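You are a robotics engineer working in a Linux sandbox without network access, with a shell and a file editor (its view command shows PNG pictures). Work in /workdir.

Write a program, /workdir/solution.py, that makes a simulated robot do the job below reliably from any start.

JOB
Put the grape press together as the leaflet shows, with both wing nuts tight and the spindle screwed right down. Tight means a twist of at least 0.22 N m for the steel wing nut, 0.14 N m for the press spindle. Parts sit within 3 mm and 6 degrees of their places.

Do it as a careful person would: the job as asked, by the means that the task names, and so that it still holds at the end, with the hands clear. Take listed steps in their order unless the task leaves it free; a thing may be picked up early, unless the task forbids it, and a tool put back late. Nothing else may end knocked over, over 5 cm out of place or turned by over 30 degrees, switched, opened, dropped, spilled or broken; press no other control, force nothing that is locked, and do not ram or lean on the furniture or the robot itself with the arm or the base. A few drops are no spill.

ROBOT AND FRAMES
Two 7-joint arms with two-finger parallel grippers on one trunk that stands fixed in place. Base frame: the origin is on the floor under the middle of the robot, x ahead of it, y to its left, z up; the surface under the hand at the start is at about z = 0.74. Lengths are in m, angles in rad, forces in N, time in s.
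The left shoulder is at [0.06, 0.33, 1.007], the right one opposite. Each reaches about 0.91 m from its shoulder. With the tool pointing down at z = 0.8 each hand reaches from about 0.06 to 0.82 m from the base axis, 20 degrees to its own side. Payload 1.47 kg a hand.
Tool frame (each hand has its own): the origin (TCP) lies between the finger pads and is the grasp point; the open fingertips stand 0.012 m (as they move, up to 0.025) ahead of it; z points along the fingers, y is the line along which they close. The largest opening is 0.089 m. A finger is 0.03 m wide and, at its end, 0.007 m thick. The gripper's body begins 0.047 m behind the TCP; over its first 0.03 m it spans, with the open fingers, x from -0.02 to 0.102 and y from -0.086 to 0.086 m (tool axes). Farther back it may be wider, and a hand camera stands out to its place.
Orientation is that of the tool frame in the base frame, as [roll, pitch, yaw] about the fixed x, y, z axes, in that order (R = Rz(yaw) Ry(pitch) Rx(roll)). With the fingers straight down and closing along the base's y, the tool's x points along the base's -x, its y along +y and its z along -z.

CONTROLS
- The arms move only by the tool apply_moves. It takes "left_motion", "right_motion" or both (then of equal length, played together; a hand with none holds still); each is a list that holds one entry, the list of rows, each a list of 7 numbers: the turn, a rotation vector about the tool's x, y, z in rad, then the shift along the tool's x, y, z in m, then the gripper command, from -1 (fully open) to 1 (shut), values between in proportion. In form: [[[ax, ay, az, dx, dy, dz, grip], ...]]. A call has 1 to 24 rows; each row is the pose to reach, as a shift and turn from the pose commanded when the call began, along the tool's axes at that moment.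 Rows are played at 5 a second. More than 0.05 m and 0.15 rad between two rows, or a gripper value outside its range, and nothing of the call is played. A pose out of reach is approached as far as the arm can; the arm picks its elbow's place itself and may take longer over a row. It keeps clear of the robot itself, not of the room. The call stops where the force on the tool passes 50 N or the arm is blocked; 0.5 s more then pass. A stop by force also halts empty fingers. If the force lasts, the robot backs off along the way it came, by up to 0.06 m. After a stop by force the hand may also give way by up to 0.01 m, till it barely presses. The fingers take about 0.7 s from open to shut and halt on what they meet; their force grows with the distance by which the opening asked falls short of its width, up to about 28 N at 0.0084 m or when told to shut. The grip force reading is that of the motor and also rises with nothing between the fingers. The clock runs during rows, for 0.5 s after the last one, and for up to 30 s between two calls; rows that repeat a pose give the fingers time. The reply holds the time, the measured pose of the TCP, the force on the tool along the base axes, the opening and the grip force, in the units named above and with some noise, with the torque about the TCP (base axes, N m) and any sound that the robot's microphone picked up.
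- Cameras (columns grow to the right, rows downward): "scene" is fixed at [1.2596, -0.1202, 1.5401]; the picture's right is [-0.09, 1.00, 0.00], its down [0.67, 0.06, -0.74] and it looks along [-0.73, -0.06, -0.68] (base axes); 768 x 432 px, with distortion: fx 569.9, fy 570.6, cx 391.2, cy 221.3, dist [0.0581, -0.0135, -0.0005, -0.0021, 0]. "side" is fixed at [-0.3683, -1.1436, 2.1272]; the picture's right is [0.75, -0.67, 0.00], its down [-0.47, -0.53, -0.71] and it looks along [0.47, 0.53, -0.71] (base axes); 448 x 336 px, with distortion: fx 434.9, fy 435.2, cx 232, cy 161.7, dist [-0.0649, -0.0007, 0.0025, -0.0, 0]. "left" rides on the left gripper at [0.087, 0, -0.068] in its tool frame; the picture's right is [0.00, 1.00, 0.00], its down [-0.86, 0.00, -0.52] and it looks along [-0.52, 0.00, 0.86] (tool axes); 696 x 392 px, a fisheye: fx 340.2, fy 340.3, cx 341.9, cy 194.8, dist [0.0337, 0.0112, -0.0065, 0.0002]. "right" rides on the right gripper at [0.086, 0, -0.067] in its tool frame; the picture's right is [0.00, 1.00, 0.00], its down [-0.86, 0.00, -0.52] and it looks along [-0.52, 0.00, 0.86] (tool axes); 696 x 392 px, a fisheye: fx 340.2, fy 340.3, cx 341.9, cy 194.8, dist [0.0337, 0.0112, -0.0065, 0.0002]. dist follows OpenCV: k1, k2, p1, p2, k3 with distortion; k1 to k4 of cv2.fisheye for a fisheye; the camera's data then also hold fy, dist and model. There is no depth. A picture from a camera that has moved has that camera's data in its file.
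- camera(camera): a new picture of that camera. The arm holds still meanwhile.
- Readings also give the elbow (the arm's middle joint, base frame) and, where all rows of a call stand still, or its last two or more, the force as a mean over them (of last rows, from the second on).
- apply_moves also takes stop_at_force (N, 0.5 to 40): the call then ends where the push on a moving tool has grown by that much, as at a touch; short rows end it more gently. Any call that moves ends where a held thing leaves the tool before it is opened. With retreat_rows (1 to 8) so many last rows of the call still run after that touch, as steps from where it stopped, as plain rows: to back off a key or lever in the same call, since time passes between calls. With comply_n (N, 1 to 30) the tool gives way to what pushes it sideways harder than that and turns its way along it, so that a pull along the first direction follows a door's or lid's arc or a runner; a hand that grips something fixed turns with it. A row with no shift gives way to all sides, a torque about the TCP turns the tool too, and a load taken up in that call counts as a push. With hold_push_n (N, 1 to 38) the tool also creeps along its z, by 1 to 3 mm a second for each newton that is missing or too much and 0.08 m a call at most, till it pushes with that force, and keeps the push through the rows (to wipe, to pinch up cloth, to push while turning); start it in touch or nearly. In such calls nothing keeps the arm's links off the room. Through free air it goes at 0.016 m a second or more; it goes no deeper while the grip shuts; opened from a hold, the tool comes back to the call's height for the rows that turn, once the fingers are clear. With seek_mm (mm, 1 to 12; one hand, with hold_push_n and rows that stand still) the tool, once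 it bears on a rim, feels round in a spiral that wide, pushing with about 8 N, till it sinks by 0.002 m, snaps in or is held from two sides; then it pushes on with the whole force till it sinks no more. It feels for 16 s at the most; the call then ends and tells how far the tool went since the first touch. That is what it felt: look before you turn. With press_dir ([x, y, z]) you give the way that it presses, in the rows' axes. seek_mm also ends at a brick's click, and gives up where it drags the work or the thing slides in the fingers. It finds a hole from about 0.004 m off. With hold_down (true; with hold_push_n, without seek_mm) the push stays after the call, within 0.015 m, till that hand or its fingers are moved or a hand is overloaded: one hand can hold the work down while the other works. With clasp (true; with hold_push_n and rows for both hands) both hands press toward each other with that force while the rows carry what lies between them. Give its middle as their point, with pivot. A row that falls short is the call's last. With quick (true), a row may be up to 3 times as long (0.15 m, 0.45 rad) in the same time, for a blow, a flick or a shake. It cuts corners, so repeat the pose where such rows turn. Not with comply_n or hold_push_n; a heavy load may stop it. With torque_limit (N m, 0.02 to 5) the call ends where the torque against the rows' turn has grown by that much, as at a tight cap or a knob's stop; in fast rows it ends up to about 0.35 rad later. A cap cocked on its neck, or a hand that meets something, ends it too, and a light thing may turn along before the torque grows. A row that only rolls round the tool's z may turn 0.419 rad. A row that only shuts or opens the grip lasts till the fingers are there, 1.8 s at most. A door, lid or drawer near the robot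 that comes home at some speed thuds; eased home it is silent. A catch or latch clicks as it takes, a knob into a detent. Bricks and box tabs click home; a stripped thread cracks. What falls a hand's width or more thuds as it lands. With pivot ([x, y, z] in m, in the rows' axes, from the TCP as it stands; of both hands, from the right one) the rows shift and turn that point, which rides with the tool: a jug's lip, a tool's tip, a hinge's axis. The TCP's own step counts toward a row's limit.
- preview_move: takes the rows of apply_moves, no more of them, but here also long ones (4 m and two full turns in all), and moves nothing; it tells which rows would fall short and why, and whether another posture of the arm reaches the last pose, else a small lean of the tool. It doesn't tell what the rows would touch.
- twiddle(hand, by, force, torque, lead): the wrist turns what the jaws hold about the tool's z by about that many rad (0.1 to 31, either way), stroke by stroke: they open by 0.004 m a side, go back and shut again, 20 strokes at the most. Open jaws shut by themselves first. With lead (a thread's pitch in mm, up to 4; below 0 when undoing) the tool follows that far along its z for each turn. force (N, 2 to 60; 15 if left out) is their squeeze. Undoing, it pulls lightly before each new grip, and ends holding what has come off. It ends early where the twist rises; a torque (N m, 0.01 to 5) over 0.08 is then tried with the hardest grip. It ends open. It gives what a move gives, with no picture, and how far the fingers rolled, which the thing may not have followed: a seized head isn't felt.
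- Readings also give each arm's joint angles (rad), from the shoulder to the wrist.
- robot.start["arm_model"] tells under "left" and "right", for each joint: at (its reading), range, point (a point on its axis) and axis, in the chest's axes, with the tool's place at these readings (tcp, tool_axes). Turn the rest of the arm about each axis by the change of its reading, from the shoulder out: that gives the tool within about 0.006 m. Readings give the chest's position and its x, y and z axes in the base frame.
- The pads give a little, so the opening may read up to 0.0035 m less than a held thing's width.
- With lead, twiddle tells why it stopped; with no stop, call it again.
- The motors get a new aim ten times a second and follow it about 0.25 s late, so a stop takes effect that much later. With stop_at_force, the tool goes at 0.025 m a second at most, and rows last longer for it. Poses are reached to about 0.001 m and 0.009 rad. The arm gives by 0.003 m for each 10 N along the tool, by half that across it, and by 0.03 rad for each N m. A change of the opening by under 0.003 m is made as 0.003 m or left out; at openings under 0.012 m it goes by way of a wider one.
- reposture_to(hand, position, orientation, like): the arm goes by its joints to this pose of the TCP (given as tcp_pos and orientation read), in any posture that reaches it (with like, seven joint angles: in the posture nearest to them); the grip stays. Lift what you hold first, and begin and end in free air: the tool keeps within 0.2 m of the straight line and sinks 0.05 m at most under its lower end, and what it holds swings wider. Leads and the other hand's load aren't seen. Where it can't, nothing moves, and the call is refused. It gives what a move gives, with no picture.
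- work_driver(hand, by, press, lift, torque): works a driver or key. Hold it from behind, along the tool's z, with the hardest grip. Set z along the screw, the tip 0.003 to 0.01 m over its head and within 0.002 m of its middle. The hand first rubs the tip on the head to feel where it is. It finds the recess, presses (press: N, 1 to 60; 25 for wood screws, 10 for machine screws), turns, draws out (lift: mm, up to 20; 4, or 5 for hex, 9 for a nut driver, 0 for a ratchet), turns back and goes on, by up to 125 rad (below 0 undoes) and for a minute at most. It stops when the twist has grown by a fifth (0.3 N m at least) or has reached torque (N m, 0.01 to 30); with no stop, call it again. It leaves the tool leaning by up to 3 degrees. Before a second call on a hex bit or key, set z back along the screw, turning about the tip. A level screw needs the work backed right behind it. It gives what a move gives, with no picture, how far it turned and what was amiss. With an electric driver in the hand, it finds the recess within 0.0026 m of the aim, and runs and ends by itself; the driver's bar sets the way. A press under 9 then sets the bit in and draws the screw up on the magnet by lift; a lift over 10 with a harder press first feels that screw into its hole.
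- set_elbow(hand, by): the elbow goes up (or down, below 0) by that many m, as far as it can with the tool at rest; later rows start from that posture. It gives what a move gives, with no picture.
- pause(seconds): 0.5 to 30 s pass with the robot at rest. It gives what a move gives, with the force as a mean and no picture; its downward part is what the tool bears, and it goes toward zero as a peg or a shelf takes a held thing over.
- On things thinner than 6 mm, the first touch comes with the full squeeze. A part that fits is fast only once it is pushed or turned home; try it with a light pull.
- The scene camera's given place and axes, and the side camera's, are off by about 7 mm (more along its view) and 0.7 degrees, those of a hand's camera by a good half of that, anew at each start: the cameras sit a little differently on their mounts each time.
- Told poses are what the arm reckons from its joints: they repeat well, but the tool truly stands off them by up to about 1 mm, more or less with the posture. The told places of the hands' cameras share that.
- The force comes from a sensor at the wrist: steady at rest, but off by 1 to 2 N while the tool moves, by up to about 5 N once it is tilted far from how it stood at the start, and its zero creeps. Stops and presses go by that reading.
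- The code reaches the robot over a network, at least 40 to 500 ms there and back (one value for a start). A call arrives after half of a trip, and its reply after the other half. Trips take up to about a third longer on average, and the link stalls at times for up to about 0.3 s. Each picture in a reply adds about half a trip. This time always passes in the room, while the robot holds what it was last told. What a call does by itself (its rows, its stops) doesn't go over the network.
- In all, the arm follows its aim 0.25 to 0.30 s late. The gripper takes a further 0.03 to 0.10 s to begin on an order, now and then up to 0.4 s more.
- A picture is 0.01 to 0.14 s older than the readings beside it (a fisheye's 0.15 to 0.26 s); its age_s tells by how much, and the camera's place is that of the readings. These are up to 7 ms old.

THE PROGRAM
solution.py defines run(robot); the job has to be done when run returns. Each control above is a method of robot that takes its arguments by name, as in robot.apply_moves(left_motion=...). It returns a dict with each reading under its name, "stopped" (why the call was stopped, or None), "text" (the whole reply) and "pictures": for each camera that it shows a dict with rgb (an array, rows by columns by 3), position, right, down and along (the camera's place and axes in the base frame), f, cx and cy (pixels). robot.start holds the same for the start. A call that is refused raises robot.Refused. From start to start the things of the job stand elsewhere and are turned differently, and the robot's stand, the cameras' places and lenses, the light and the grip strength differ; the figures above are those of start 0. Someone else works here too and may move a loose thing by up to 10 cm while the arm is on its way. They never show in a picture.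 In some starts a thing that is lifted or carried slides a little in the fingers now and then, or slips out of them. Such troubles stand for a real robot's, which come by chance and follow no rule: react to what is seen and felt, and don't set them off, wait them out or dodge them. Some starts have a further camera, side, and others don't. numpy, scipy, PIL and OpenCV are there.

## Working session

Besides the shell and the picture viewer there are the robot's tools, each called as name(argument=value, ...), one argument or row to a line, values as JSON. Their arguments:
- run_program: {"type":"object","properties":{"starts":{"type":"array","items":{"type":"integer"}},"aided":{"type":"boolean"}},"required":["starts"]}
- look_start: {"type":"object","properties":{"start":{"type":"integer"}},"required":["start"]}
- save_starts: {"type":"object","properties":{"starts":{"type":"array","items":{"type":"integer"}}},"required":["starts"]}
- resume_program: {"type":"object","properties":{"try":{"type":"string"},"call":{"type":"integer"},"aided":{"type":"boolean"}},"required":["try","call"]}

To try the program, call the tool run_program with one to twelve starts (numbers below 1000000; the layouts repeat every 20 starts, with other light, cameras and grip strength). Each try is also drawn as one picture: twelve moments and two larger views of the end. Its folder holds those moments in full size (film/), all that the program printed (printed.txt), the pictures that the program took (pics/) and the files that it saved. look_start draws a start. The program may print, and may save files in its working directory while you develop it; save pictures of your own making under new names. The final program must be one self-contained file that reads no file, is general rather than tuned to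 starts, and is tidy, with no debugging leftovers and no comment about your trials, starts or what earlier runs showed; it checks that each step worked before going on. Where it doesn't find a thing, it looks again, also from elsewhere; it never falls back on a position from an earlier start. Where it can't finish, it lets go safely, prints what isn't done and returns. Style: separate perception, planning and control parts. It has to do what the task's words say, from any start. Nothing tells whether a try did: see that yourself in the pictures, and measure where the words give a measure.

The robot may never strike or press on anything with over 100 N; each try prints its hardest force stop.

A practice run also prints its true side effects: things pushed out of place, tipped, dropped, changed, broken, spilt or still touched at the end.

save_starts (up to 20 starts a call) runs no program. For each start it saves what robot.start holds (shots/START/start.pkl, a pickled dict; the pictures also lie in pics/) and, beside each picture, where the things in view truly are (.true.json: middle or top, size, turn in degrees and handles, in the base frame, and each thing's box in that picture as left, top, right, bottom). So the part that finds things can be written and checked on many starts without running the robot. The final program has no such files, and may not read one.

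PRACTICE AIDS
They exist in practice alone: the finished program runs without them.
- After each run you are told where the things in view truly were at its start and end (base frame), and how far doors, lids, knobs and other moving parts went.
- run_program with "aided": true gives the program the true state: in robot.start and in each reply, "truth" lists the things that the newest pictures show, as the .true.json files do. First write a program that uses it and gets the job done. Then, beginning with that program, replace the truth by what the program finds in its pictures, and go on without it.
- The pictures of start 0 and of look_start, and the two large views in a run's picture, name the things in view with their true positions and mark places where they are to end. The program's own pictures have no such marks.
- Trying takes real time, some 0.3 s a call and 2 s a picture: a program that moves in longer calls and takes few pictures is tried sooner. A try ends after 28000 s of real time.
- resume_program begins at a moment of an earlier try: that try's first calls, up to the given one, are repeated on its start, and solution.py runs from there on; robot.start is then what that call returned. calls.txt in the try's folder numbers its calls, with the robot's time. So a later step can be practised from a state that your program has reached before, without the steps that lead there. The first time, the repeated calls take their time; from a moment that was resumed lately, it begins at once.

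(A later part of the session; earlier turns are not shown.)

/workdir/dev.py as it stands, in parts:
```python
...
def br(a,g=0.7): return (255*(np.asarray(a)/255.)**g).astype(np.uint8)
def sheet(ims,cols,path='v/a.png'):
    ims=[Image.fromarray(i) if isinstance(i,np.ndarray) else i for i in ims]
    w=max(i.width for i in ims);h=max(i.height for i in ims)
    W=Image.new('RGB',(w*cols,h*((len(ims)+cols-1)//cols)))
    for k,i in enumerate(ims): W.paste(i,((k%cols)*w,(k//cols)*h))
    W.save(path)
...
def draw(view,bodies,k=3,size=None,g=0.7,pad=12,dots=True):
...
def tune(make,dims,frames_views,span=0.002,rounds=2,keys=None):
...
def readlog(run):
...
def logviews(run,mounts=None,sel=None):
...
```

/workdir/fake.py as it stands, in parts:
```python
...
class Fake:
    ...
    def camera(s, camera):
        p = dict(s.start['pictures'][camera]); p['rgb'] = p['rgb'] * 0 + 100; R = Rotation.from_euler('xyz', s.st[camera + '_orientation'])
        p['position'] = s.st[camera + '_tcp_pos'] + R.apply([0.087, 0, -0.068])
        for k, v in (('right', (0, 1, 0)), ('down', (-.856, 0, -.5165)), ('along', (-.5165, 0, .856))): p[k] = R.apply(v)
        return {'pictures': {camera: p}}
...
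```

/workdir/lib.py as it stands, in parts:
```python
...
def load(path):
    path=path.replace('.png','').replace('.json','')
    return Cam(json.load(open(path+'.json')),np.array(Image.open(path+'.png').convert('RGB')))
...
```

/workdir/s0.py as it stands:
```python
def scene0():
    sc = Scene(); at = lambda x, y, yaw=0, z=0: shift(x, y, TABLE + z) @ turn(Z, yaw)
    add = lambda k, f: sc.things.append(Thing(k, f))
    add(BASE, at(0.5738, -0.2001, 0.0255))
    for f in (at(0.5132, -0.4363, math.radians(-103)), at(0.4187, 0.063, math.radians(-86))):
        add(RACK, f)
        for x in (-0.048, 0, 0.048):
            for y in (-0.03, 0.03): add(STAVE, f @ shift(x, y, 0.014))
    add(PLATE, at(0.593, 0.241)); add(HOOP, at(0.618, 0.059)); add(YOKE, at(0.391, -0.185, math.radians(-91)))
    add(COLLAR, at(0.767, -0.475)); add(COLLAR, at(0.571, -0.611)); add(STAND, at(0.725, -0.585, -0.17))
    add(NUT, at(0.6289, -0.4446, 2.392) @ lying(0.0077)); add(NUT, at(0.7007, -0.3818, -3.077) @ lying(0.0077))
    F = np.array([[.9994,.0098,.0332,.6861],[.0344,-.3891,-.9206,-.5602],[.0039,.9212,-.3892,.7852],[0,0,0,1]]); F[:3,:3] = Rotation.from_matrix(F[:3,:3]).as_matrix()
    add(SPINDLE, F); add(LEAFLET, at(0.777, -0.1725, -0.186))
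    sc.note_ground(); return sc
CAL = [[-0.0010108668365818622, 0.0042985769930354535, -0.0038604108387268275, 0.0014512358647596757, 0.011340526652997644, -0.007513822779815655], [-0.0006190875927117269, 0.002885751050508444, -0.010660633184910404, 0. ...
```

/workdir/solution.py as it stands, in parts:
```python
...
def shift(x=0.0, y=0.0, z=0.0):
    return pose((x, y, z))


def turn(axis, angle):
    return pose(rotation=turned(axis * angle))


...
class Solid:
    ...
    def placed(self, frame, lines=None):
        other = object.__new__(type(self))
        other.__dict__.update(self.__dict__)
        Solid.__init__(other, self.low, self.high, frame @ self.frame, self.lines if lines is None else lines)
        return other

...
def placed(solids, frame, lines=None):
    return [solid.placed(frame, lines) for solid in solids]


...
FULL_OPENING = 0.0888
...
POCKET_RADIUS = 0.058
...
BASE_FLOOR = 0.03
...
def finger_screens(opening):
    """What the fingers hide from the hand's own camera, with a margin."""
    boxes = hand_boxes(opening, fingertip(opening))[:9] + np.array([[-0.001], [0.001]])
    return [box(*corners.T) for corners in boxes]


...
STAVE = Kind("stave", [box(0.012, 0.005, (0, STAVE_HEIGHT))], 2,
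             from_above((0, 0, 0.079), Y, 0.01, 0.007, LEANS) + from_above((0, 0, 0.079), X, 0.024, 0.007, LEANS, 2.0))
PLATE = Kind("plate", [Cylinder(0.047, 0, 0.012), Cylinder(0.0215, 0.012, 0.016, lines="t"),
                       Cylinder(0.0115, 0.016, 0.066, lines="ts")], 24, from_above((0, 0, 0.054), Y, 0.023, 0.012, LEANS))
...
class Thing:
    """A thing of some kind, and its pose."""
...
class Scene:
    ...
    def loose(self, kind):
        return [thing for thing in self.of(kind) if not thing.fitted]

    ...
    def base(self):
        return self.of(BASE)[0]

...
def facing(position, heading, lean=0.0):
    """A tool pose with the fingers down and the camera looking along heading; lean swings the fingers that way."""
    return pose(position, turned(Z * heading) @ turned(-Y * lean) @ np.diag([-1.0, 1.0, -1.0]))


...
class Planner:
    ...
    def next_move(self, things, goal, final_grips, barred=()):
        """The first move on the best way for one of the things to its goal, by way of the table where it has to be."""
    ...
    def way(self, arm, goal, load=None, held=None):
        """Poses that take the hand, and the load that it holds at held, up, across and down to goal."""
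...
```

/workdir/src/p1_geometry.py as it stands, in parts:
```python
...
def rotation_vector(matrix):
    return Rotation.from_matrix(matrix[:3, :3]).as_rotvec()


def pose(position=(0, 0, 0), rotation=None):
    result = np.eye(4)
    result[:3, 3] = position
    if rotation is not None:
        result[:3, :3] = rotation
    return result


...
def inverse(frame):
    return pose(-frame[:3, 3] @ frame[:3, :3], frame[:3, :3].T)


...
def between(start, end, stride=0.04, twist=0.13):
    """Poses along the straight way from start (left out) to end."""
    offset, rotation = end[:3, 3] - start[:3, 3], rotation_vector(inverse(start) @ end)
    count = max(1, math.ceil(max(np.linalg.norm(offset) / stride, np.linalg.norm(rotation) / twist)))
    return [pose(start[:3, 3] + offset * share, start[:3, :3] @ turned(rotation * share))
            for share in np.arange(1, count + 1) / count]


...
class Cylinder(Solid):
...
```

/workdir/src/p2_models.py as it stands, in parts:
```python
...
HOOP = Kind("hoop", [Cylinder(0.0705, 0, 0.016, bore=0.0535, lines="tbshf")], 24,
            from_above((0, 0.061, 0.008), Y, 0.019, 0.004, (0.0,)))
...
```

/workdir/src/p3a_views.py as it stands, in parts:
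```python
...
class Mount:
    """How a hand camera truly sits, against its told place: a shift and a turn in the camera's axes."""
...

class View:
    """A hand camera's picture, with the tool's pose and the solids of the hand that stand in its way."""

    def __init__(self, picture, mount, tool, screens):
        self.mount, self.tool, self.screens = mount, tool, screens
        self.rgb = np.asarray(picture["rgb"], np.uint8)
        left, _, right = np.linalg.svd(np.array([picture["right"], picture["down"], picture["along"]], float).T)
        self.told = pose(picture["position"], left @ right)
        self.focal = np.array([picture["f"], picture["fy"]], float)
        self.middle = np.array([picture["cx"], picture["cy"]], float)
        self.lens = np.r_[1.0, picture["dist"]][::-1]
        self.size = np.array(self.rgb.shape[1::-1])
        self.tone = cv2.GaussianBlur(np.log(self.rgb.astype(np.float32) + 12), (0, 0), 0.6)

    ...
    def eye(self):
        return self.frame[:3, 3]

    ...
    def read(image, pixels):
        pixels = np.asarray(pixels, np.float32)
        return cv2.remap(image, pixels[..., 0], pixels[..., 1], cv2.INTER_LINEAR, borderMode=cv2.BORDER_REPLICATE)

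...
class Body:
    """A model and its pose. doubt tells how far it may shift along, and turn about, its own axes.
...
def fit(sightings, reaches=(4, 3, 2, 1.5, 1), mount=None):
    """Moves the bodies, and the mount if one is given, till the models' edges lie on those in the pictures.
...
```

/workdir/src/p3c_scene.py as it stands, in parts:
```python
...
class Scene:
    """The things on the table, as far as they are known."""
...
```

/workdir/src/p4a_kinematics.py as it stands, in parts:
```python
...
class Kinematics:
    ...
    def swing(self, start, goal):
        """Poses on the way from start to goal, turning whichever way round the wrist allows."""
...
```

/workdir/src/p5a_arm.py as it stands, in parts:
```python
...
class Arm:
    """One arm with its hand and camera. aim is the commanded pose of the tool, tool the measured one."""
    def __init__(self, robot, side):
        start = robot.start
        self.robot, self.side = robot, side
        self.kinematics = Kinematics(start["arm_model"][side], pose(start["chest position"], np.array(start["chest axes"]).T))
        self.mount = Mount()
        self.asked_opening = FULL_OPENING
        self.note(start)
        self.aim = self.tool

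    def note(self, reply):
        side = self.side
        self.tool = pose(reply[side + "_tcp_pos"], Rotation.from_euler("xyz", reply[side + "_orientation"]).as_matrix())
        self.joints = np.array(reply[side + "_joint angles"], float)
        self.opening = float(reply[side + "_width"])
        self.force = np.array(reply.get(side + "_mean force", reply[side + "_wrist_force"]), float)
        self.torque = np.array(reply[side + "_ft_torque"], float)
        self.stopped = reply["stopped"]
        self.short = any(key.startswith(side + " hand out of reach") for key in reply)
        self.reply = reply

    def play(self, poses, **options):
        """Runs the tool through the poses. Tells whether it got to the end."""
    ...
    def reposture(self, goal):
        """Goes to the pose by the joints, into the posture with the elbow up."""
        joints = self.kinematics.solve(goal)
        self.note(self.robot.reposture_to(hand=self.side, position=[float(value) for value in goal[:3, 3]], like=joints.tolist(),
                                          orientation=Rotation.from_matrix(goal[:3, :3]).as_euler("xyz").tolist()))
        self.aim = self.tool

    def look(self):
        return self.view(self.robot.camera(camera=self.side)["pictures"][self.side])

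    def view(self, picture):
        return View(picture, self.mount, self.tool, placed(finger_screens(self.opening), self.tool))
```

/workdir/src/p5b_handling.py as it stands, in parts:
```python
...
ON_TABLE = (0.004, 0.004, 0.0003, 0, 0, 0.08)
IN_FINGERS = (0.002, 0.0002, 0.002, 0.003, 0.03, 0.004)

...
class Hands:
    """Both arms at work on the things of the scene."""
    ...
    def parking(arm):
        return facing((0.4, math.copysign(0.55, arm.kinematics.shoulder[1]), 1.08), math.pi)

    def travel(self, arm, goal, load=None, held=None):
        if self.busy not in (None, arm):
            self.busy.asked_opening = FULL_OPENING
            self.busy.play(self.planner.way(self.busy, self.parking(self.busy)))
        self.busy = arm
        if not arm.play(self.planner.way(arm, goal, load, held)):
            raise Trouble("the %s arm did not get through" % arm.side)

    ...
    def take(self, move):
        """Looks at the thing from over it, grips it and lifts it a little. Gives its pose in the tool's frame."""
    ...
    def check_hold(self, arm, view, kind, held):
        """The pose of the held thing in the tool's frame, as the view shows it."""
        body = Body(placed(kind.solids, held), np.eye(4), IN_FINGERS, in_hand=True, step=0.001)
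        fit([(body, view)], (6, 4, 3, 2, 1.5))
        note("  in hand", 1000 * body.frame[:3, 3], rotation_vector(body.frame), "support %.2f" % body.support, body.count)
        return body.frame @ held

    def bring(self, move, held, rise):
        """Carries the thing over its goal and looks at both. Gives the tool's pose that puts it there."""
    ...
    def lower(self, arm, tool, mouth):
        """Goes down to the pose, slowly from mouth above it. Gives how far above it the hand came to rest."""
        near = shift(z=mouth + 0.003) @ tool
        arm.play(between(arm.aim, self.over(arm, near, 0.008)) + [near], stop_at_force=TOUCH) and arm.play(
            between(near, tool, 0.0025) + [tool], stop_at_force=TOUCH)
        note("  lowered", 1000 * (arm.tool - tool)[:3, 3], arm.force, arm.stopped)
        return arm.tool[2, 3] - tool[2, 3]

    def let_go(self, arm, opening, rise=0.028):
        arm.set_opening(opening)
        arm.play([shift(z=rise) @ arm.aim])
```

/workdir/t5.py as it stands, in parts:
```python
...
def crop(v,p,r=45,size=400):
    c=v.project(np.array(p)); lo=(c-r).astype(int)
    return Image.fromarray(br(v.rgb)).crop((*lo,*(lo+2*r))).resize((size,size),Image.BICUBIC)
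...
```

```bash
cd /workdir && cat > t10.py <<'EOF'
from dev import *
for run in ('007_start1','007_start8','008_start0'):
    vs=logviews('runs/'+run)
    for h in ('left','right'):
        w=[v for v in vs if v.side==h]
        if len(w)<4: continue
        A=np.concatenate([np.c_[v.tool[:3,:3],np.eye(3)[:,:2]] for v in w]); y=np.concatenate([v.eye-v.tool[:3,3] for v in w])
        x=np.linalg.lstsq(A,y,rcond=None)[0]; r=(y-A@x).reshape(-1,3)*1000
        R=np.array([rotation_vector(inverse(v.tool)@v.told) for v in w])
        print(run,h,'m,b',1000*x,'res',r.std(0),'rot',R.mean(0),R.std(0))
o=[]
for s in range(20):
    d=pickle.load(open(f'shots/{s}/start.pkl','rb'))
    for h in ('left','right'):
        p=d['pictures'][h]; T=pose(d[h+'_tcp_pos'],Rotation.from_euler('xyz',d[h+'_orientation']).as_matrix())
        C=inverse(T)@pose(p['position'],np.array([p['right'],p['down'],p['along']]).T); o.append([*1000*C[:3,3],*rotation_vector(C)])
o=np.array(o); print(o[:8]); print(o[::2].mean(0),o[::2].std(0)); print(o[1::2].mean(0),o[1::2].std(0))
print(json.load(open('runs/008_start0/pics/'+sorted(os.listdir('runs/008_start0/pics'))[-2])))
EOF
python3 t10.py
```

```text
007_start1 left m,b [ 88.5187   0.1016 -66.4944  -0.5415   0.1616] res [0.2243 0.2067 0.1722] rot [-0.4262 -0.4251  1.5274] [0.0015 0.002  0.0005]
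007_start1 right m,b [ 86.5554  -0.0862 -68.3663  -0.6479   0.3231] res [0.1954 0.2735 0.2506] rot [-0.426  -0.4256  1.5275] [0.0019 0.0022 0.001 ]
007_start8 left m,b [ 86.3482   0.0415 -67.8067   0.0122  -0.5291] res [0.171  0.2167 0.1046] rot [-0.4258 -0.426   1.5285] [0.0005 0.0006 0.001 ]
007_start8 right m,b [ 86.503   -0.0392 -68.3133  -0.0593  -0.7076] res [0.2099 0.2782 0.2167] rot [-0.4253 -0.4253  1.5281] [0.0005 0.0008 0.0006]
008_start0 right m,b [ 85.8857  -0.0101 -67.6556   0.7073  -0.8577] res [0.1251 0.1725 0.4257] rot [-0.4251 -0.4264  1.5297] [0.001  0.0011 0.001 ]
[[ 86.1998  -0.3235 -67.7001  -0.4256  -0.4251   1.5293]
 [ 85.1003  -0.7055 -67.6996  -0.4256  -0.4255   1.5311]
 [ 89.2002   0.3742 -66.3999  -0.428   -0.4247   1.5273]
 [ 87.337    0.2698 -68.2251  -0.4288  -0.4251   1.5282]
 [ 86.9333   0.3215 -67.3872  -0.4276  -0.4275   1.5256]
 [ 87.0996   0.6922 -68.4996  -0.4252  -0.4275   1.5256]
 [ 86.7002  -0.3244 -67.9002  -0.4243  -0.4264   1.5294]
 [ 86.7004  -0.6082 -68.2004  -0.4241  -0.428    1.5298]]
[ 86.575   -0.122  -67.7183  -0.426   -0.4258   1.5285] [0.6867 0.3916 0.3312 0.0012 0.0012 0.0013]
[ 86.3492  -0.2371 -68.2568  -0.426   -0.4257   1.5287] [0.6172 0.5265 0.2043 0.0013 0.001  0.0014]
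{'position': [0.574, -0.2869, 1.007], 'right': [-1.0, 0.0041, 0.0038], 'down': [0.0054, 0.8555, 0.5179], 'along': [-0.0012, 0.5179, -0.8555], 'f': 340.2, 'cx': 341.9, 'cy': 194.8, 'fy': 340.3, 'dist': [0.0337, 0.0112, -0.0065, 0.0002], 'model': 'fisheye', 'age_s': 0.209}
```

```bash
cd /workdir
python3 - <<'EOF'
p='src/p5a_arm.py'; s=open(p).read()
s=s.replace('''        self.asked_opening = FULL_OPENING
        self.note(start)
''','''        self.asked_opening = FULL_OPENING
        self.bias, self.pairs = np.zeros(3), []
        self.note(start)
''')
s=s.replace('''        self.tool = pose(reply[side + "_tcp_pos"], Rotation.from_euler("xyz", reply[side + "_orientation"]).as_matrix())
''','''        self.reading = pose(reply[side + "_tcp_pos"], Rotation.from_euler("xyz", reply[side + "_orientation"]).as_matrix())
        self.tool = pose(self.bias) @ self.reading
''')
a=s.index('    def look(')
s=s[:a]+'''    def look(self):
        """Takes a picture. The camera's place is the finest reading of the tool's pose, so aim is set by it."""
        picture = self.robot.camera(camera=self.side)["pictures"][self.side]
        told = told_place(picture)
        self.pairs.append((self.reading, told))
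        self.aim = self.tool = told @ inverse(self.camera_on_tool())
        return View(picture, self.mount, self.tool, placed(finger_screens(self.opening), self.tool))

    def camera_on_tool(self):
        """The camera's told place in the tool's frame, set apart from the steady bias of the tool's readings."""
        slopes = np.concatenate([np.c_[tool[:3, :3], np.eye(3)] for tool, _ in self.pairs] + [np.eye(6)[3:] * 0.5])
        offsets = np.concatenate([(camera - tool)[:3, 3] for tool, camera in self.pairs] + [np.zeros(3)])
        place, self.bias = np.linalg.lstsq(slopes, offsets, rcond=None)[0].reshape(2, 3)
        return pose(place, Rotation.from_matrix([tool[:3, :3].T @ camera[:3, :3] for tool, camera in self.pairs]).mean().as_matrix())
'''
open(p,'w').write(s)
p='src/p3a_views.py'; s=open(p).read()
s=s.replace('''        left, _, right = np.linalg.svd(np.array([picture["right"], picture["down"], picture["along"]], float).T)
        self.told = pose(picture["position"], left @ right)
''','''        self.told = told_place(picture)
''')
s=s.replace('''class View:''','''def told_place(picture):
    left, _, right = np.linalg.svd(np.array([picture["right"], picture["down"], picture["along"]], float).T)
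    return pose(picture["position"], left @ right)


class View:''')
open(p,'w').write(s)
p='src/p5b_handling.py'; s=open(p).read()
s=s.replace('''if not arm.play(self.planner.way(arm, goal, load, held)):''','''if not arm.play(self.planner.way(arm, goal, load, held) + [goal] * 2):''')
s=s.replace('IN_FINGERS = (0.002, 0.0002, 0.002, 0.003, 0.03, 0.004)','IN_FINGERS = (0.0003, 0.00002, 0.0003, 0.001, 0.004, 0.001)')
open(p,'w').write(s)
p='s0.py'; s=open(p).read()
s=s.replace('at(0.5738, -0.2001, 0.0255)','at(0.5753, -0.2003, 0)')
open(p,'w').write(s)
EOF
cat > devtail.py <<'EOF'


# ---- dev only ----
import pickle as _pickle, time as _time, base64 as _b64, zlib as _zlib
np.set_printoptions(precision=3, suppress=True, linewidth=160)
STATE = None
_log = open('notes.txt', 'w')
def note(*w): print(*w, file=_log); _log.flush()
class Logged:
    def __init__(s, robot):
        s.r = robot; s.Refused = robot.Refused; s.start = dict(robot.start); s.f = open('log.pkl', 'wb'); s.n = 0; s.t0 = _time.time()
        if STATE:
            s.n = STATE['call']
            for k, v in STATE['start'].items(): s.start.setdefault(k, v)
        s.dump('start', {}, s.start)
    def dump(s, name, kw, rep):
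        rep = dict(rep)
        rep['pictures'] = {c: {k: v for k, v in p.items() if k != 'rgb'} for c, p in rep.get('pictures', {}).items()}
        rep['real'] = _time.time() - s.t0; rep['call'] = s.n
        _pickle.dump((name, kw, rep), s.f); s.f.flush()
    def __getattr__(s, name):
        def call(**kw):
            s.n += 1
            try: rep = getattr(s.r, name)(**kw)
            except s.Refused as e:
                s.dump(name, kw, {'refused': str(e)}); note('REFUSED', name, e); raise
            s.dump(name, kw, rep)
            odd = {k: v for k, v in rep.items() if k not in s.start and not any(w in k for w in ('joints allow', 'mean force', 'stops so far', 'taken', 'truth', 'every row', 'stopped in'))}
            if odd or rep.get('stopped'): note('  [%d] %s %s %s' % (s.n, name, (rep.get('stopped') or '')[:70], odd or ''))
            return rep
        return call
_KINDS = {k.name: k for k in list(globals().values()) if isinstance(k, Kind)}
_states = open('states.pkl', 'wb')
def _plain(x):
    if isinstance(x, np.ndarray): return ('nd', x.tolist())
    if isinstance(x, (list, tuple)): return [_plain(v) for v in x]
    if isinstance(x, dict): return {k: _plain(v) for k, v in x.items()}
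    return x
def _unplain(x):
    if isinstance(x, tuple): return np.array(x[1])
    if isinstance(x, list): return [_unplain(v) for v in x]
    if isinstance(x, dict): return {k: _unplain(v) for k, v in x.items()}
    return x
def snapshot(h):
    r = h.arms[0].robot
    _pickle.dump(_plain(dict(call=r.n, start={k: v for k, v in r.start.items() if k != 'pictures' and k != 'truth'}, ground=h.scene.ground,
        things=[(t.kind.name, t.frame, t.fitted) for t in h.scene.things], busy=h.busy and h.busy.side,
        arms=[dict(error=a.mount.error, pairs=a.pairs, bias=a.bias, asked=a.asked_opening, aim=a.aim) for a in h.arms])), _states); _states.flush()
def restore(h):
    S = _unplain(STATE); h.scene.things = []; h.scene.ground = S['ground'].astype(np.float32)
    for n, f, done in S['things']: t = Thing(_KINDS[n], f); t.fitted = done; h.scene.things.append(t)
    for a, d in zip(h.arms, S['arms']):
        a.mount.error, a.pairs, a.bias, a.asked_opening, a.aim = d['error'], d['pairs'], d['bias'], d['asked'], d['aim']; a.tool = pose(a.bias) @ a.reading
        if a.side == S['busy']: h.busy = a
EOF
cat > build.py <<'EOF'
"""build.py: final; build.py [run:call] files...: dev build"""
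import glob,sys,pickle
s=''.join(open(f).read() for f in sorted(glob.glob('src/p*.py')))
args=sys.argv[1:]
if args:
    s+=open('devtail.py').read()
    if ':' in args[0]:
        run,call=args.pop(0).split(':'); f=open(glob.glob(f'runs/{run}*/states.pkl')[0],'rb'); st=[]
        while True:
            try: st.append(pickle.load(f))
            except EOFError: break
        print('states at',[x['call'] for x in st]); x=st[-1] if call=='' else [x for x in st if x['call']==int(call)][-1]
        print('resume at call',x['call']); s+='STATE = %r\n'%x
    s+='\n'+''.join(open(f).read() for f in args)
open('solution.py','w').write(s); print(len(s.splitlines()),'lines')
EOF
cat > e2.py <<'EOF'
def setup(robot):
    robot = Logged(robot)
    arms = [Arm(robot, s) for s in ('left', 'right')]
    h = Hands(arms, scene0())
    if STATE: restore(h); return h
    for a, e in zip(arms, CAL): a.mount.error = np.array(e)
    for a in arms:
        a.reposture(h.parking(a)); a.look()
        for hd in (1.3, -1.3): h.travel(a, facing(h.parking(a)[:3, 3], hd)); a.look()
    return h
def place(h, things, goal, rise, mouth, over=0.0):
    kind = things[0].kind; t = _time.time()
    m = h.planner.next_move(things, goal, kind.grips)
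    note('plan', m.arm.side, kind.grips.index(m.grip), m.final, round(m.cost, 2), 'cpu %.1f' % (_time.time() - t), 't', m.arm.reply['time'], 'call', m.arm.robot.n)
    held = h.take(m); tool = h.bring(m, held, rise); gap = h.lower(m.arm, shift(z=-over) @ tool, mouth + over)
    h.let_go(m.arm, m.grip.opening); m.thing.frame = m.goal; m.thing.fitted = m.final; snapshot(h)
    return m
EOF
cat > e3.py <<'EOF'
def run(robot):
    h = setup(robot); sc = h.scene; B = sc.base.frame
    place(h, sc.loose(PLATE), B @ shift(z=BASE_FLOOR), 0.04, 0.019, 0.001)
    for k in (0, 11, 1, 10, 2, 9, 3, 8, 4, 7, 5, 6):
        place(h, sc.loose(STAVE), B @ turn(Z, math.radians(15 + 30 * k)) @ shift(POCKET_RADIUS, 0, BASE_FLOOR) @ turn(Z, math.pi / 2), 0.1, 0.019, 0.001)
EOF
python3 build.py s0.py e2.py e3.py; (cd /tmp; python3 /workdir/fake.py; grep plan notes.txt)
```

```text
1111 lines
plan left 1 True 0.48 cpu 0.5 t 15.600000000000001 call 15
plan right 0 True 0.23 cpu 0.6 t 31.200000000000003 call 28
plan right 0 True 0.72 cpu 0.5 t 77.00000000000001 call 42
plan right 0 True 0.72 cpu 0.5 t 97.90000000000003 call 55
plan right 0 True 0.66 cpu 0.4 t 118.00000000000006 call 68
plan right 2 True 1.38 cpu 0.3 t 137.90000000000003 call 81
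plan right 2 True 1.35 cpu 0.3 t 156.70000000000002 call 93
plan right 1 True 1.41 cpu 0.2 t 175.9 call 105
plan right 1 True 1.46 cpu 0.2 t 197.7 call 119
plan right 0 True 0.92 cpu 0.2 t 217.29999999999995 call 131
plan right 0 True 1.0 cpu 0.1 t 235.49999999999991 call 143
plan right 0 True 0.87 cpu 0.1 t 255.39999999999992 call 156
plan right 0 True 1.0 cpu 0.1 t 276.09999999999985 call 169
```

run_program(
  starts=[0],
)

```text
start 0: the program ran to its end; ended at 414 s after 183 calls; force stops 0; side effects: none; picture: runs/009_start0/film.png
truly, at the start (base frame, m): oak stave middle [0.385, 0.109, 0.796], turned -86.0 degrees; oak stave middle [0.389, 0.061, 0.796], turned -86.0 degrees; oak stave middle [0.392, 0.013, 0.796], turned -86.0 degrees; oak stave middle [0.445, 0.113, 0.796], turned -86.0 degrees; oak stave middle [0.449, 0.065, 0.796], turned -86.0 degrees; oak stave middle [0.452, 0.017, 0.796], turned -86.0 degrees; oak stave middle [0.495, -0.383, 0.796], turned -103.0 degrees; oak stave middle [0.484, -0.429, 0.796], turned -103.0 degrees; oak stave middle [0.473, -0.476, 0.796], turned -103.0 degrees; oak stave middle [0.554, -0.397, 0.796], turned -103.0 degrees; oak stave middle [0.542, -0.443, 0.796], turned -103.0 degrees; oak stave middle [0.531, -0.49, 0.796], turned -103.0 degrees; pressing plate middle [0.593, 0.241, 0.773], turned 109.0 degrees; basket hoop middle [0.618, 0.059, 0.748], turned -89.0 degrees; press yoke middle [0.391, -0.185, 0.751], turned -91.0 degrees; brass collar middle [0.767, -0.475, 0.755], turned -53.0 degrees
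truly, at the end (base frame, m): oak stave middle [0.631, -0.185, 0.812], turned 105.0 degrees; oak stave middle [0.631, -0.215, 0.812], turned -105.0 degrees; oak stave middle [0.616, -0.241, 0.812], turned -135.0 degrees; oak stave middle [0.616, -0.159, 0.812], turned 135.0 degrees; oak stave middle [0.59, -0.144, 0.812], turned 165.0 degrees; oak stave middle [0.59, -0.256, 0.812], turned -165.0 degrees; oak stave middle [0.534, -0.159, 0.812], turned -135.0 degrees; oak stave middle [0.534, -0.241, 0.812], turned -45.0 degrees; oak stave middle [0.56, -0.256, 0.812], turned -15.0 degrees; oak stave middle [0.519, -0.215, 0.812], turned 105.0 degrees; oak stave middle [0.519, -0.185, 0.812], turned 76.0 degrees; oak stave middle [0.56, -0.144, 0.812], turned 15.0 degrees; pressing plate middle [0.575, -0.2, 0.803], turned 110.0 degrees; basket hoop middle [0.618, 0.059, 0.748], turned -89.0 degrees; press yoke middle [0.391, -0.185, 0.751], turned -91.0 degrees; brass collar middle [0.767, -0.475, 0.755], turned -53.0 degrees
```

```bash
cd /workdir; cat $(ls -d runs/* | tail -1)/notes.txt | cut -c1-130
```

```text
plan left 1 True 0.48 cpu 0.5 t 25.0 call 15
take plate left moved [0.353 0.271 0.843] support 0.85
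  width 0.0240 force [-0.15  0.65  0.06]
  lifted 0.0240 force [ 0.4  0.7 -2.6] [-0.1   0.06 -0.01]
  in hand [ 0.632 -0.024 -0.838] [0.003 0.001 0.   ] support 0.87 462
  base moved [ 0.328  0.331 -0.23 ] support 0.88
  lowered [ 0.272 -1.048  3.213] [ 0.8 -0.1  2.2] None
plan right 0 True 0.23 cpu 0.6 t 43.2 call 28
take stave right moved [ 0.098 -0.319  0.075] support 0.96
  width 0.0100 force [ 0.32 -0.07  0.21]
  lifted 0.0100 force [ 0.3  0.1 -0.1] [0.   0.04 0.  ]
  in hand [-0.059  0.023  0.072] [-0.003 -0.006  0.001] support 0.97 156
  base moved [ 0.104 -0.198  0.041] support 0.89
  lowered [0.153 0.194 0.628] [ 0.1 -0.3  1.1] None
plan right 0 True 0.72 cpu 0.5 t 105.3 call 42
take stave right moved [ 0.53  -0.538 -0.002] support 0.97
  width 0.0100 force [ 0.16 -0.03  0.23]
  lifted 0.0100 force [ 0.1  0.  -0.2] [-0.01  0.    0.  ]
  in hand [-0.135  0.009  0.176] [-0.001 -0.007  0.   ] support 0.97 156
  base moved [-0.148 -0.326  0.065] support 0.88
  lowered [0.859 0.726 2.599] [-0.6 -0.2  4.1] None
plan right 0 True 0.72 cpu 0.5 t 134.6 call 55
take stave right moved [ 0.254 -0.495  0.035] support 0.89
  width 0.0100 force [0.3  0.04 0.12]
  lifted 0.0100 force [0.3 0.  0. ] [-0.01  0.03  0.  ]
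  in hand [ 0.394 -0.005  0.253] [ 0.001 -0.004 -0.   ] support 0.99 158
  base moved [ 0.39  -0.177  0.115] support 0.87
  lowered [-0.048  0.215  0.176] [ 0.  -0.3  1.2] None
plan right 0 True 0.66 cpu 0.4 t 162.7 call 68
take stave right moved [ 0.935 -0.692 -0.001] support 0.92
  width 0.0100 force [0.03 0.07 0.05]
  lifted 0.0100 force [ 0.   0.  -0.3] [ 0.   -0.02  0.  ]
  in hand [0.177 0.014 0.091] [-0.002 -0.003  0.   ] support 0.97 156
  base moved [-0.219 -0.261  0.047] support 0.87
  lowered [ 0.436 -0.179  0.509] [ 0.  -0.3  1.1] None
plan right 2 True 1.38 cpu 0.3 t 190.5 call 81
take stave right moved [ 0.602 -0.097 -0.037] support 0.98
  width 0.0100 force [-0.02 -0.14  0.42]
  lifted 0.0100 force [ 0.  -0.1 -0.1] [ 0.01 -0.01  0.  ]
  in hand [ 0.28   0.006 -0.047] [-0.     0.011  0.   ] support 0.99 158
  base moved [0.43  0.059 0.126] support 0.89
  [91] apply_moves stopped in row 10 (right hand): the force on the tool changed by as mu 
  lowered [0.779 0.323 6.018] [ 0.9 -0.2  0.8] stopped in row 10 (right hand): the force on the tool changed by as much as was ask
plan right 2 True 1.35 cpu 0.3 t 216.7 call 93
take stave right moved [ 0.798 -0.433 -0.087] support 0.94
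  width 0.0100 force [ 0.15 -0.14  0.08]
  lifted 0.0100 force [ 0.  -0.1  0. ] [ 0.   -0.01  0.  ]
  in hand [-0.036  0.005  0.336] [-0.   -0.01  0.  ] support 0.98 158
  base moved [ 0.302 -0.318  0.213] support 0.90
  [103] apply_moves stopped in row 11 (right hand): the force on the tool changed by as mu 
  lowered [-0.045  0.296  3.287] [ 0.1 -0.2  0.5] stopped in row 11 (right hand): the force on the tool changed by as much as was 
plan right 1 True 1.41 cpu 0.2 t 243.2 call 105
take stave right moved [-0.225 -0.874 -0.04 ] support 0.92
  width 0.0100 force [ 0.24 -0.21  0.2 ]
  lifted 0.0100 force [ 0.3 -0.1 -0.1] [ 0.01  0.03 -0.01]
  in hand [-0.325  0.002 -0.569] [-0.     0.005  0.   ] support 0.98 148
  base moved [ 0.217 -0.025  0.03 ] support 0.88
  [117] apply_moves stopped in row 11 (right hand): the force on the tool changed by as mu 
  lowered [ 0.477 -0.058  3.484] [ 0.1 -0.4  0.8] stopped in row 11 (right hand): the force on the tool changed by as much as was 
plan right 1 True 1.46 cpu 0.2 t 272.8 call 119
take stave right moved [-0.668 -0.489  0.021] support 0.98
  width 0.0100 force [ 0.27 -0.21  0.16]
  lifted 0.0100 force [ 0.2 -0.2  0.2] [ 0.04  0.01 -0.02]
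  in hand [0.104 0.011 0.025] [-0.002 -0.006  0.   ] support 0.99 150
  base moved [ 0.123 -0.397  0.509] support 0.89
  lowered [0.295 0.351 0.626] [ 0.2 -0.4  2. ] None
plan right 0 True 0.92 cpu 0.2 t 299.8 call 131
take stave right moved [ 0.14   0.273 -0.021] support 0.85
  width 0.0100 force [ 0.54 -0.06  0.24]
  lifted 0.0100 force [ 0.4 -0.1  0. ] [-0.01  0.04 -0.01]
  in hand [0.065 0.019 0.299] [-0.003 -0.004  0.001] support 0.96 156
  base moved [ 0.357 -0.04   0.05 ] support 0.83
  lowered [-0.322 -0.061  0.837] [ 0.4 -0.2  0.1] None
plan right 0 True 1.0 cpu 0.1 t 325.2 call 143
take stave right moved [-1.     0.649 -0.062] support 0.96
  width 0.0100 force [0.26 0.03 0.16]
  lifted 0.0100 force [ 0.2 -0.1 -0.3] [0.01 0.01 0.  ]
  in hand [0.196 0.005 0.346] [-0.    -0.006  0.   ] support 0.99 158
  base moved [ 0.486 -0.2    0.132] support 0.85
  lowered [ 0.183 -0.125  1.109] [-0.1 -0.2  2.2] None
plan right 0 True 0.87 cpu 0.1 t 352.9 call 156
take stave right moved [-0.413 -1.54   0.018] support 0.72
  width 0.0100 force [ 0.17 -0.01 -0.05]
  lifted 0.0100 force [ 0.2 -0.1 -0.1] [0.   0.02 0.02]
  in hand [-0.005  0.038  0.331] [-0.006 -0.005  0.001] support 0.96 156
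  base moved [ 0.17  -0.167 -0.066] support 0.86
  [167] apply_moves stopped in row 11 (right hand): the force on the tool changed by as mu 
  lowered [-0.11  -0.131  0.525] [0.3 0.  0.4] stopped in row 11 (right hand): the force on the tool changed by as much as was ask
plan right 0 True 1.0 cpu 0.1 t 381.4 call 169
take stave right moved [-0.144 -1.747 -0.062] support 0.95
  width 0.0100 force [0.22 0.   0.03]
  lifted 0.0100 force [ 0.2 -0.1 -0.3] [-0.01  0.02  0.02]
  in hand [0.125 0.006 0.415] [ 0.    -0.006  0.   ] support 0.97 158
  base moved [-0.161 -0.141 -0.109] support 0.85
  lowered [ 0.31  -0.125  0.991] [ 0.5 -0.1  1.8] None
```

```bash
cd /workdir && cat > e4.py <<'EOF'
def run(robot):
    h = setup(robot); sc = h.scene; B = sc.base.frame; L, R = h.arms
    m = h.planner.next_move(sc.loose(HOOP), B @ shift(z=0.11), HOOP.grips); note(m.arm.side, m.cost)
    held = h.take(m); a = m.arm; o = L if a is R else R; sg = 1 if a is L else -1
    g = facing((0.48, sg * 0.08, 1.08), sg * -math.pi / 2)
    h.travel(a, g, m.thing, held); v = a.look(); h.check_hold(a, v, HOOP, held); snapshot(h)
    a.play(between(g, facing((0.48, sg * 0.08, 1.08), sg * -math.pi / 2, 1.25))); a.play([a.aim] * 3); a.look(); note(a.force, a.torque)
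    c = (a.tool @ held)[:3, 3]; note('hoop at', c)
    for dy, lean in ((0.16, 0.75), (0.13, 0.45)):
        g2 = facing((c[0], c[1] - sg * dy, 1.04 + (0.75 - lean) * 0.15), sg * math.pi / 2, lean)
        o.play(o.kinematics.swing(o.aim, g2) + [g2] * 2); o.look()
EOF
python3 build.py 009: s0.py e2.py e4.py
```

```text
states at [28, 42, 55, 68, 81, 93, 105, 119, 131, 143, 156, 169, 183]
resume at call 183
1118 lines
```

resume_program(
  try="009_start0",
  call=183,
)

```text
start 0: the program ran to its end; ended at 445 s after 16 calls; force stops 0; side effects: gp hoop is still touched; picture: runs/010_start0/film.png
truly, at the start (base frame, m): oak stave middle [0.385, 0.109, 0.796], turned -86.0 degrees; oak stave middle [0.389, 0.061, 0.796], turned -86.0 degrees; oak stave middle [0.392, 0.013, 0.796], turned -86.0 degrees; oak stave middle [0.445, 0.113, 0.796], turned -86.0 degrees; oak stave middle [0.449, 0.065, 0.796], turned -86.0 degrees; oak stave middle [0.452, 0.017, 0.796], turned -86.0 degrees; oak stave middle [0.495, -0.383, 0.796], turned -103.0 degrees; oak stave middle [0.484, -0.429, 0.796], turned -103.0 degrees; oak stave middle [0.473, -0.476, 0.796], turned -103.0 degrees; oak stave middle [0.554, -0.397, 0.796], turned -103.0 degrees; oak stave middle [0.542, -0.443, 0.796], turned -103.0 degrees; oak stave middle [0.531, -0.49, 0.796], turned -103.0 degrees; pressing plate middle [0.593, 0.241, 0.773], turned 109.0 degrees; basket hoop middle [0.618, 0.059, 0.748], turned -89.0 degrees; press yoke middle [0.391, -0.185, 0.751], turned -91.0 degrees; brass collar middle [0.767, -0.475, 0.755], turned -53.0 degrees
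truly, at the end (base frame, m): oak stave middle [0.631, -0.185, 0.812], turned 105.0 degrees; oak stave middle [0.631, -0.215, 0.812], turned -105.0 degrees; oak stave middle [0.616, -0.241, 0.812], turned -135.0 degrees; oak stave middle [0.616, -0.159, 0.812], turned 135.0 degrees; oak stave middle [0.59, -0.144, 0.812], turned 165.0 degrees; oak stave middle [0.59, -0.256, 0.812], turned -165.0 degrees; oak stave middle [0.534, -0.159, 0.812], turned -135.0 degrees; oak stave middle [0.534, -0.241, 0.812], turned -45.0 degrees; oak stave middle [0.56, -0.256, 0.812], turned -15.0 degrees; oak stave middle [0.519, -0.215, 0.812], turned 105.0 degrees; oak stave middle [0.519, -0.185, 0.812], turned 76.0 degrees; oak stave middle [0.56, -0.144, 0.812], turned 15.0 degrees; pressing plate middle [0.575, -0.2, 0.803], turned 110.0 degrees; basket hoop middle [0.542, -0.059, 1.073], turned 169.0 degrees; press yoke middle [0.391, -0.185, 0.751], turned -91.0 degrees; brass collar middle [0.767, -0.475, 0.755], turned -53.0 degrees
```

```bash
cd /workdir; R=$(ls -d runs/* | tail -1); cat $R/notes.txt | cut -c1-130; ls $R/pics; head -3 $R/calls.txt; tail -2 $R/calls.txt; python3 - <<'EOF'
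from dev import *
f=sorted(glob.glob('runs/010_start0/pics/*.png'))[-4:]
sheet([br(picture(p)['rgb']) for p in f],2)
EOF
```

```text
right 0.34719259299999855
take hoop right moved [ 0.376 -0.876  1.11 ] support 0.71
  width 0.0159 force [ 0.41 -0.66  0.13]
  lifted 0.0159 force [ 0.2  0.1 -2.9] [-0.17 -0.08  0.  ]
  in hand [-0.117 -0.014 -1.405] [-0.001  0.004 -0.   ] support 0.61 854
[ 0.41  0.58 -2.73] [-0.12  0.2   0.06]
hoop at [ 0.541 -0.052  1.071]
224_right.json
224_right.png
231_right.json
231_right.png
235_right.json
235_right.png
237_left.json
237_left.png
239_left.json
239_left.png
1 3.2 s reposture_to
2 3.5 s camera
3 8.2 s apply_moves
198 444.3 s apply_moves
199 444.6 s camera
```

View /workdir/v/a.png

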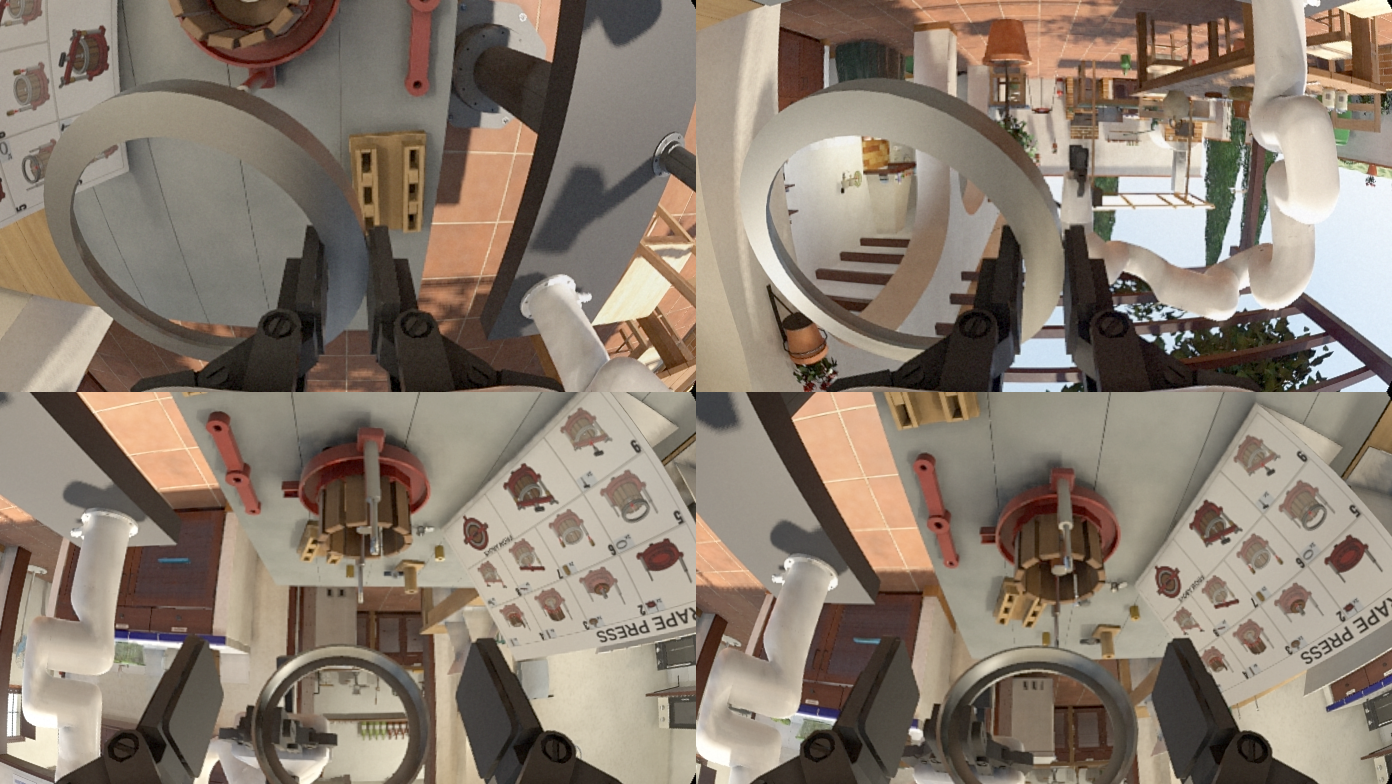

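```bash
cd /workdir && cat >> dev.py <<'EOF'
def logviews(run,mounts=None,sel=None,cam=None):
    "Views of a run; view.tool from the camera's place"
    mounts=mounts or {'left':Mount(),'right':Mount()}; out=[]; last=None
    L=readlog(run)
    files=sorted(glob.glob(f'{run}/pics/*.png'),key=lambda p:int(os.path.basename(p).split('_')[0]))
    for c in ('left','right'):
        ps=[r['pictures'][c] for n,k,r in L if c in r.get('pictures',{})]; fs=[f for f in files if f.endswith(c+'.png')]
        for p,f in zip(ps[::-1],fs[::-1]): p['file']=f
    for i,(name,kw,rep) in enumerate(L):
        if 'left_tcp_pos' in rep: last=rep
        for c,p in rep.get('pictures',{}).items():
            call=rep.get('call',i)
            if c in mounts and (sel is None or call in sel) and p.get('file'):
                p=dict(p); p['rgb']=np.array(Image.open(p['file']).convert('RGB'))
                tool=pose(last[c+'_tcp_pos'],Rotation.from_euler('xyz',last[c+'_orientation']).as_matrix())
                v=View(p,mounts[c],tool,[]); v.reading=tool
                if cam: v.tool=v.told@inverse(cam[c])
                v.screens=placed(finger_screens(last[c+'_width']),v.tool); v.opening=last[c+'_width']; v.call=call; v.side=c; out.append(v)
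    return out
def states(run):
    f=open(f'{run}/states.pkl','rb'); st=[]
    def un(x):
        if isinstance(x,tuple): return np.array(x[1])
        if isinstance(x,list): return [un(v) for v in x]
        if isinstance(x,dict): return {k:un(v) for k,v in x.items()}
        return x
    while True:
        try: st.append(un(pickle.load(f)))
        except EOFError: return st
KINDS={k.name:k for k in list(globals().values()) if isinstance(k,Kind)}
def loadrun(run,sel=None,state=-1):
    "scene and views, calibrated as in the run's state"
    S=states(run)[state]; M={};cam={}
    for h,d in zip(('left','right'),S['arms']):
        M[h]=Mount(); M[h].error=d['error']; a=object.__new__(Arm); a.pairs=d['pairs']; cam[h]=a.camera_on_tool()
    sc=Scene(); sc.ground=S['ground'].astype(np.float32)
    for n,f,done in S['things']: t=Thing(KINDS[n],f); t.fitted=done; sc.things.append(t)
    return sc,logviews(run,M,sel,cam)
EOF
cat > t9.py <<'EOF'
from dev import *
sc,vs=loadrun('runs/010_start0'); print([(v.call,v.side) for v in vs])
held=inverse(HOOP.grips[0].tool)
def hoop(ro,ri,h,fl): return [Cylinder(ro,0,h,bore=ri,lines='tbh'),Cylinder(ri+0.001,h-fl,h,bore=ri,lines='f')]
def hoop(ro,ri,h,fl): return [Cylinder(ro,h-fl,h,bore=ri,lines='thf'),Cylinder(ro,0,h-fl,bore=0.066,lines='b')]
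D=dict(ro=0.0705,ri=0.055,h=0.016,fl=0.004)
b=Body(hoop(**D),held,(.003,.003,.003,.03,.03,0),in_hand=True)
w=vs[1:3]
for k in range(3):
    fit([(b,v) for v in w],(6,4,3,2,1.5)); D=tune(hoop,D,[(v.tool@b.frame,v) for v in w],span=0.0015,keys=['ri','fl']); b.solids=hoop(**D); print(D,b.support,(inverse(held)@b.frame)[:3])
im=Image.fromarray(br(vs[-1].rgb)).crop((230,240,450,392)).resize((880,608),Image.BICUBIC)
sheet([draw(w[1],[b],size=800),im],2)
EOF
python3 t9.py
```

```text
[(185, 'right'), (192, 'right'), (195, 'right'), (197, 'left'), (199, 'left')]
{'ro': 0.0705, 'ri': 0.05578, 'h': 0.016, 'fl': 0.00266} 0.8117782909930716 [[ 1.      0.     -0.0015  0.0001]
 [ 0.      1.      0.0073 -0.0015]
 [ 0.0015 -0.0073  1.     -0.0001]]
{'ro': 0.0705, 'ri': 0.05579, 'h': 0.016, 'fl': 0.00256} 0.9753914988814317 [[ 1.      0.     -0.0005  0.0001]
 [-0.      1.      0.0077 -0.0015]
 [ 0.0005 -0.0077  1.     -0.0002]]
{'ro': 0.0705, 'ri': 0.0558, 'h': 0.016, 'fl': 0.00254} 0.9765100671140939 [[ 1.      0.     -0.0003  0.0001]
 [-0.      1.      0.0076 -0.0015]
 [ 0.0003 -0.0076  1.     -0.0003]]
```

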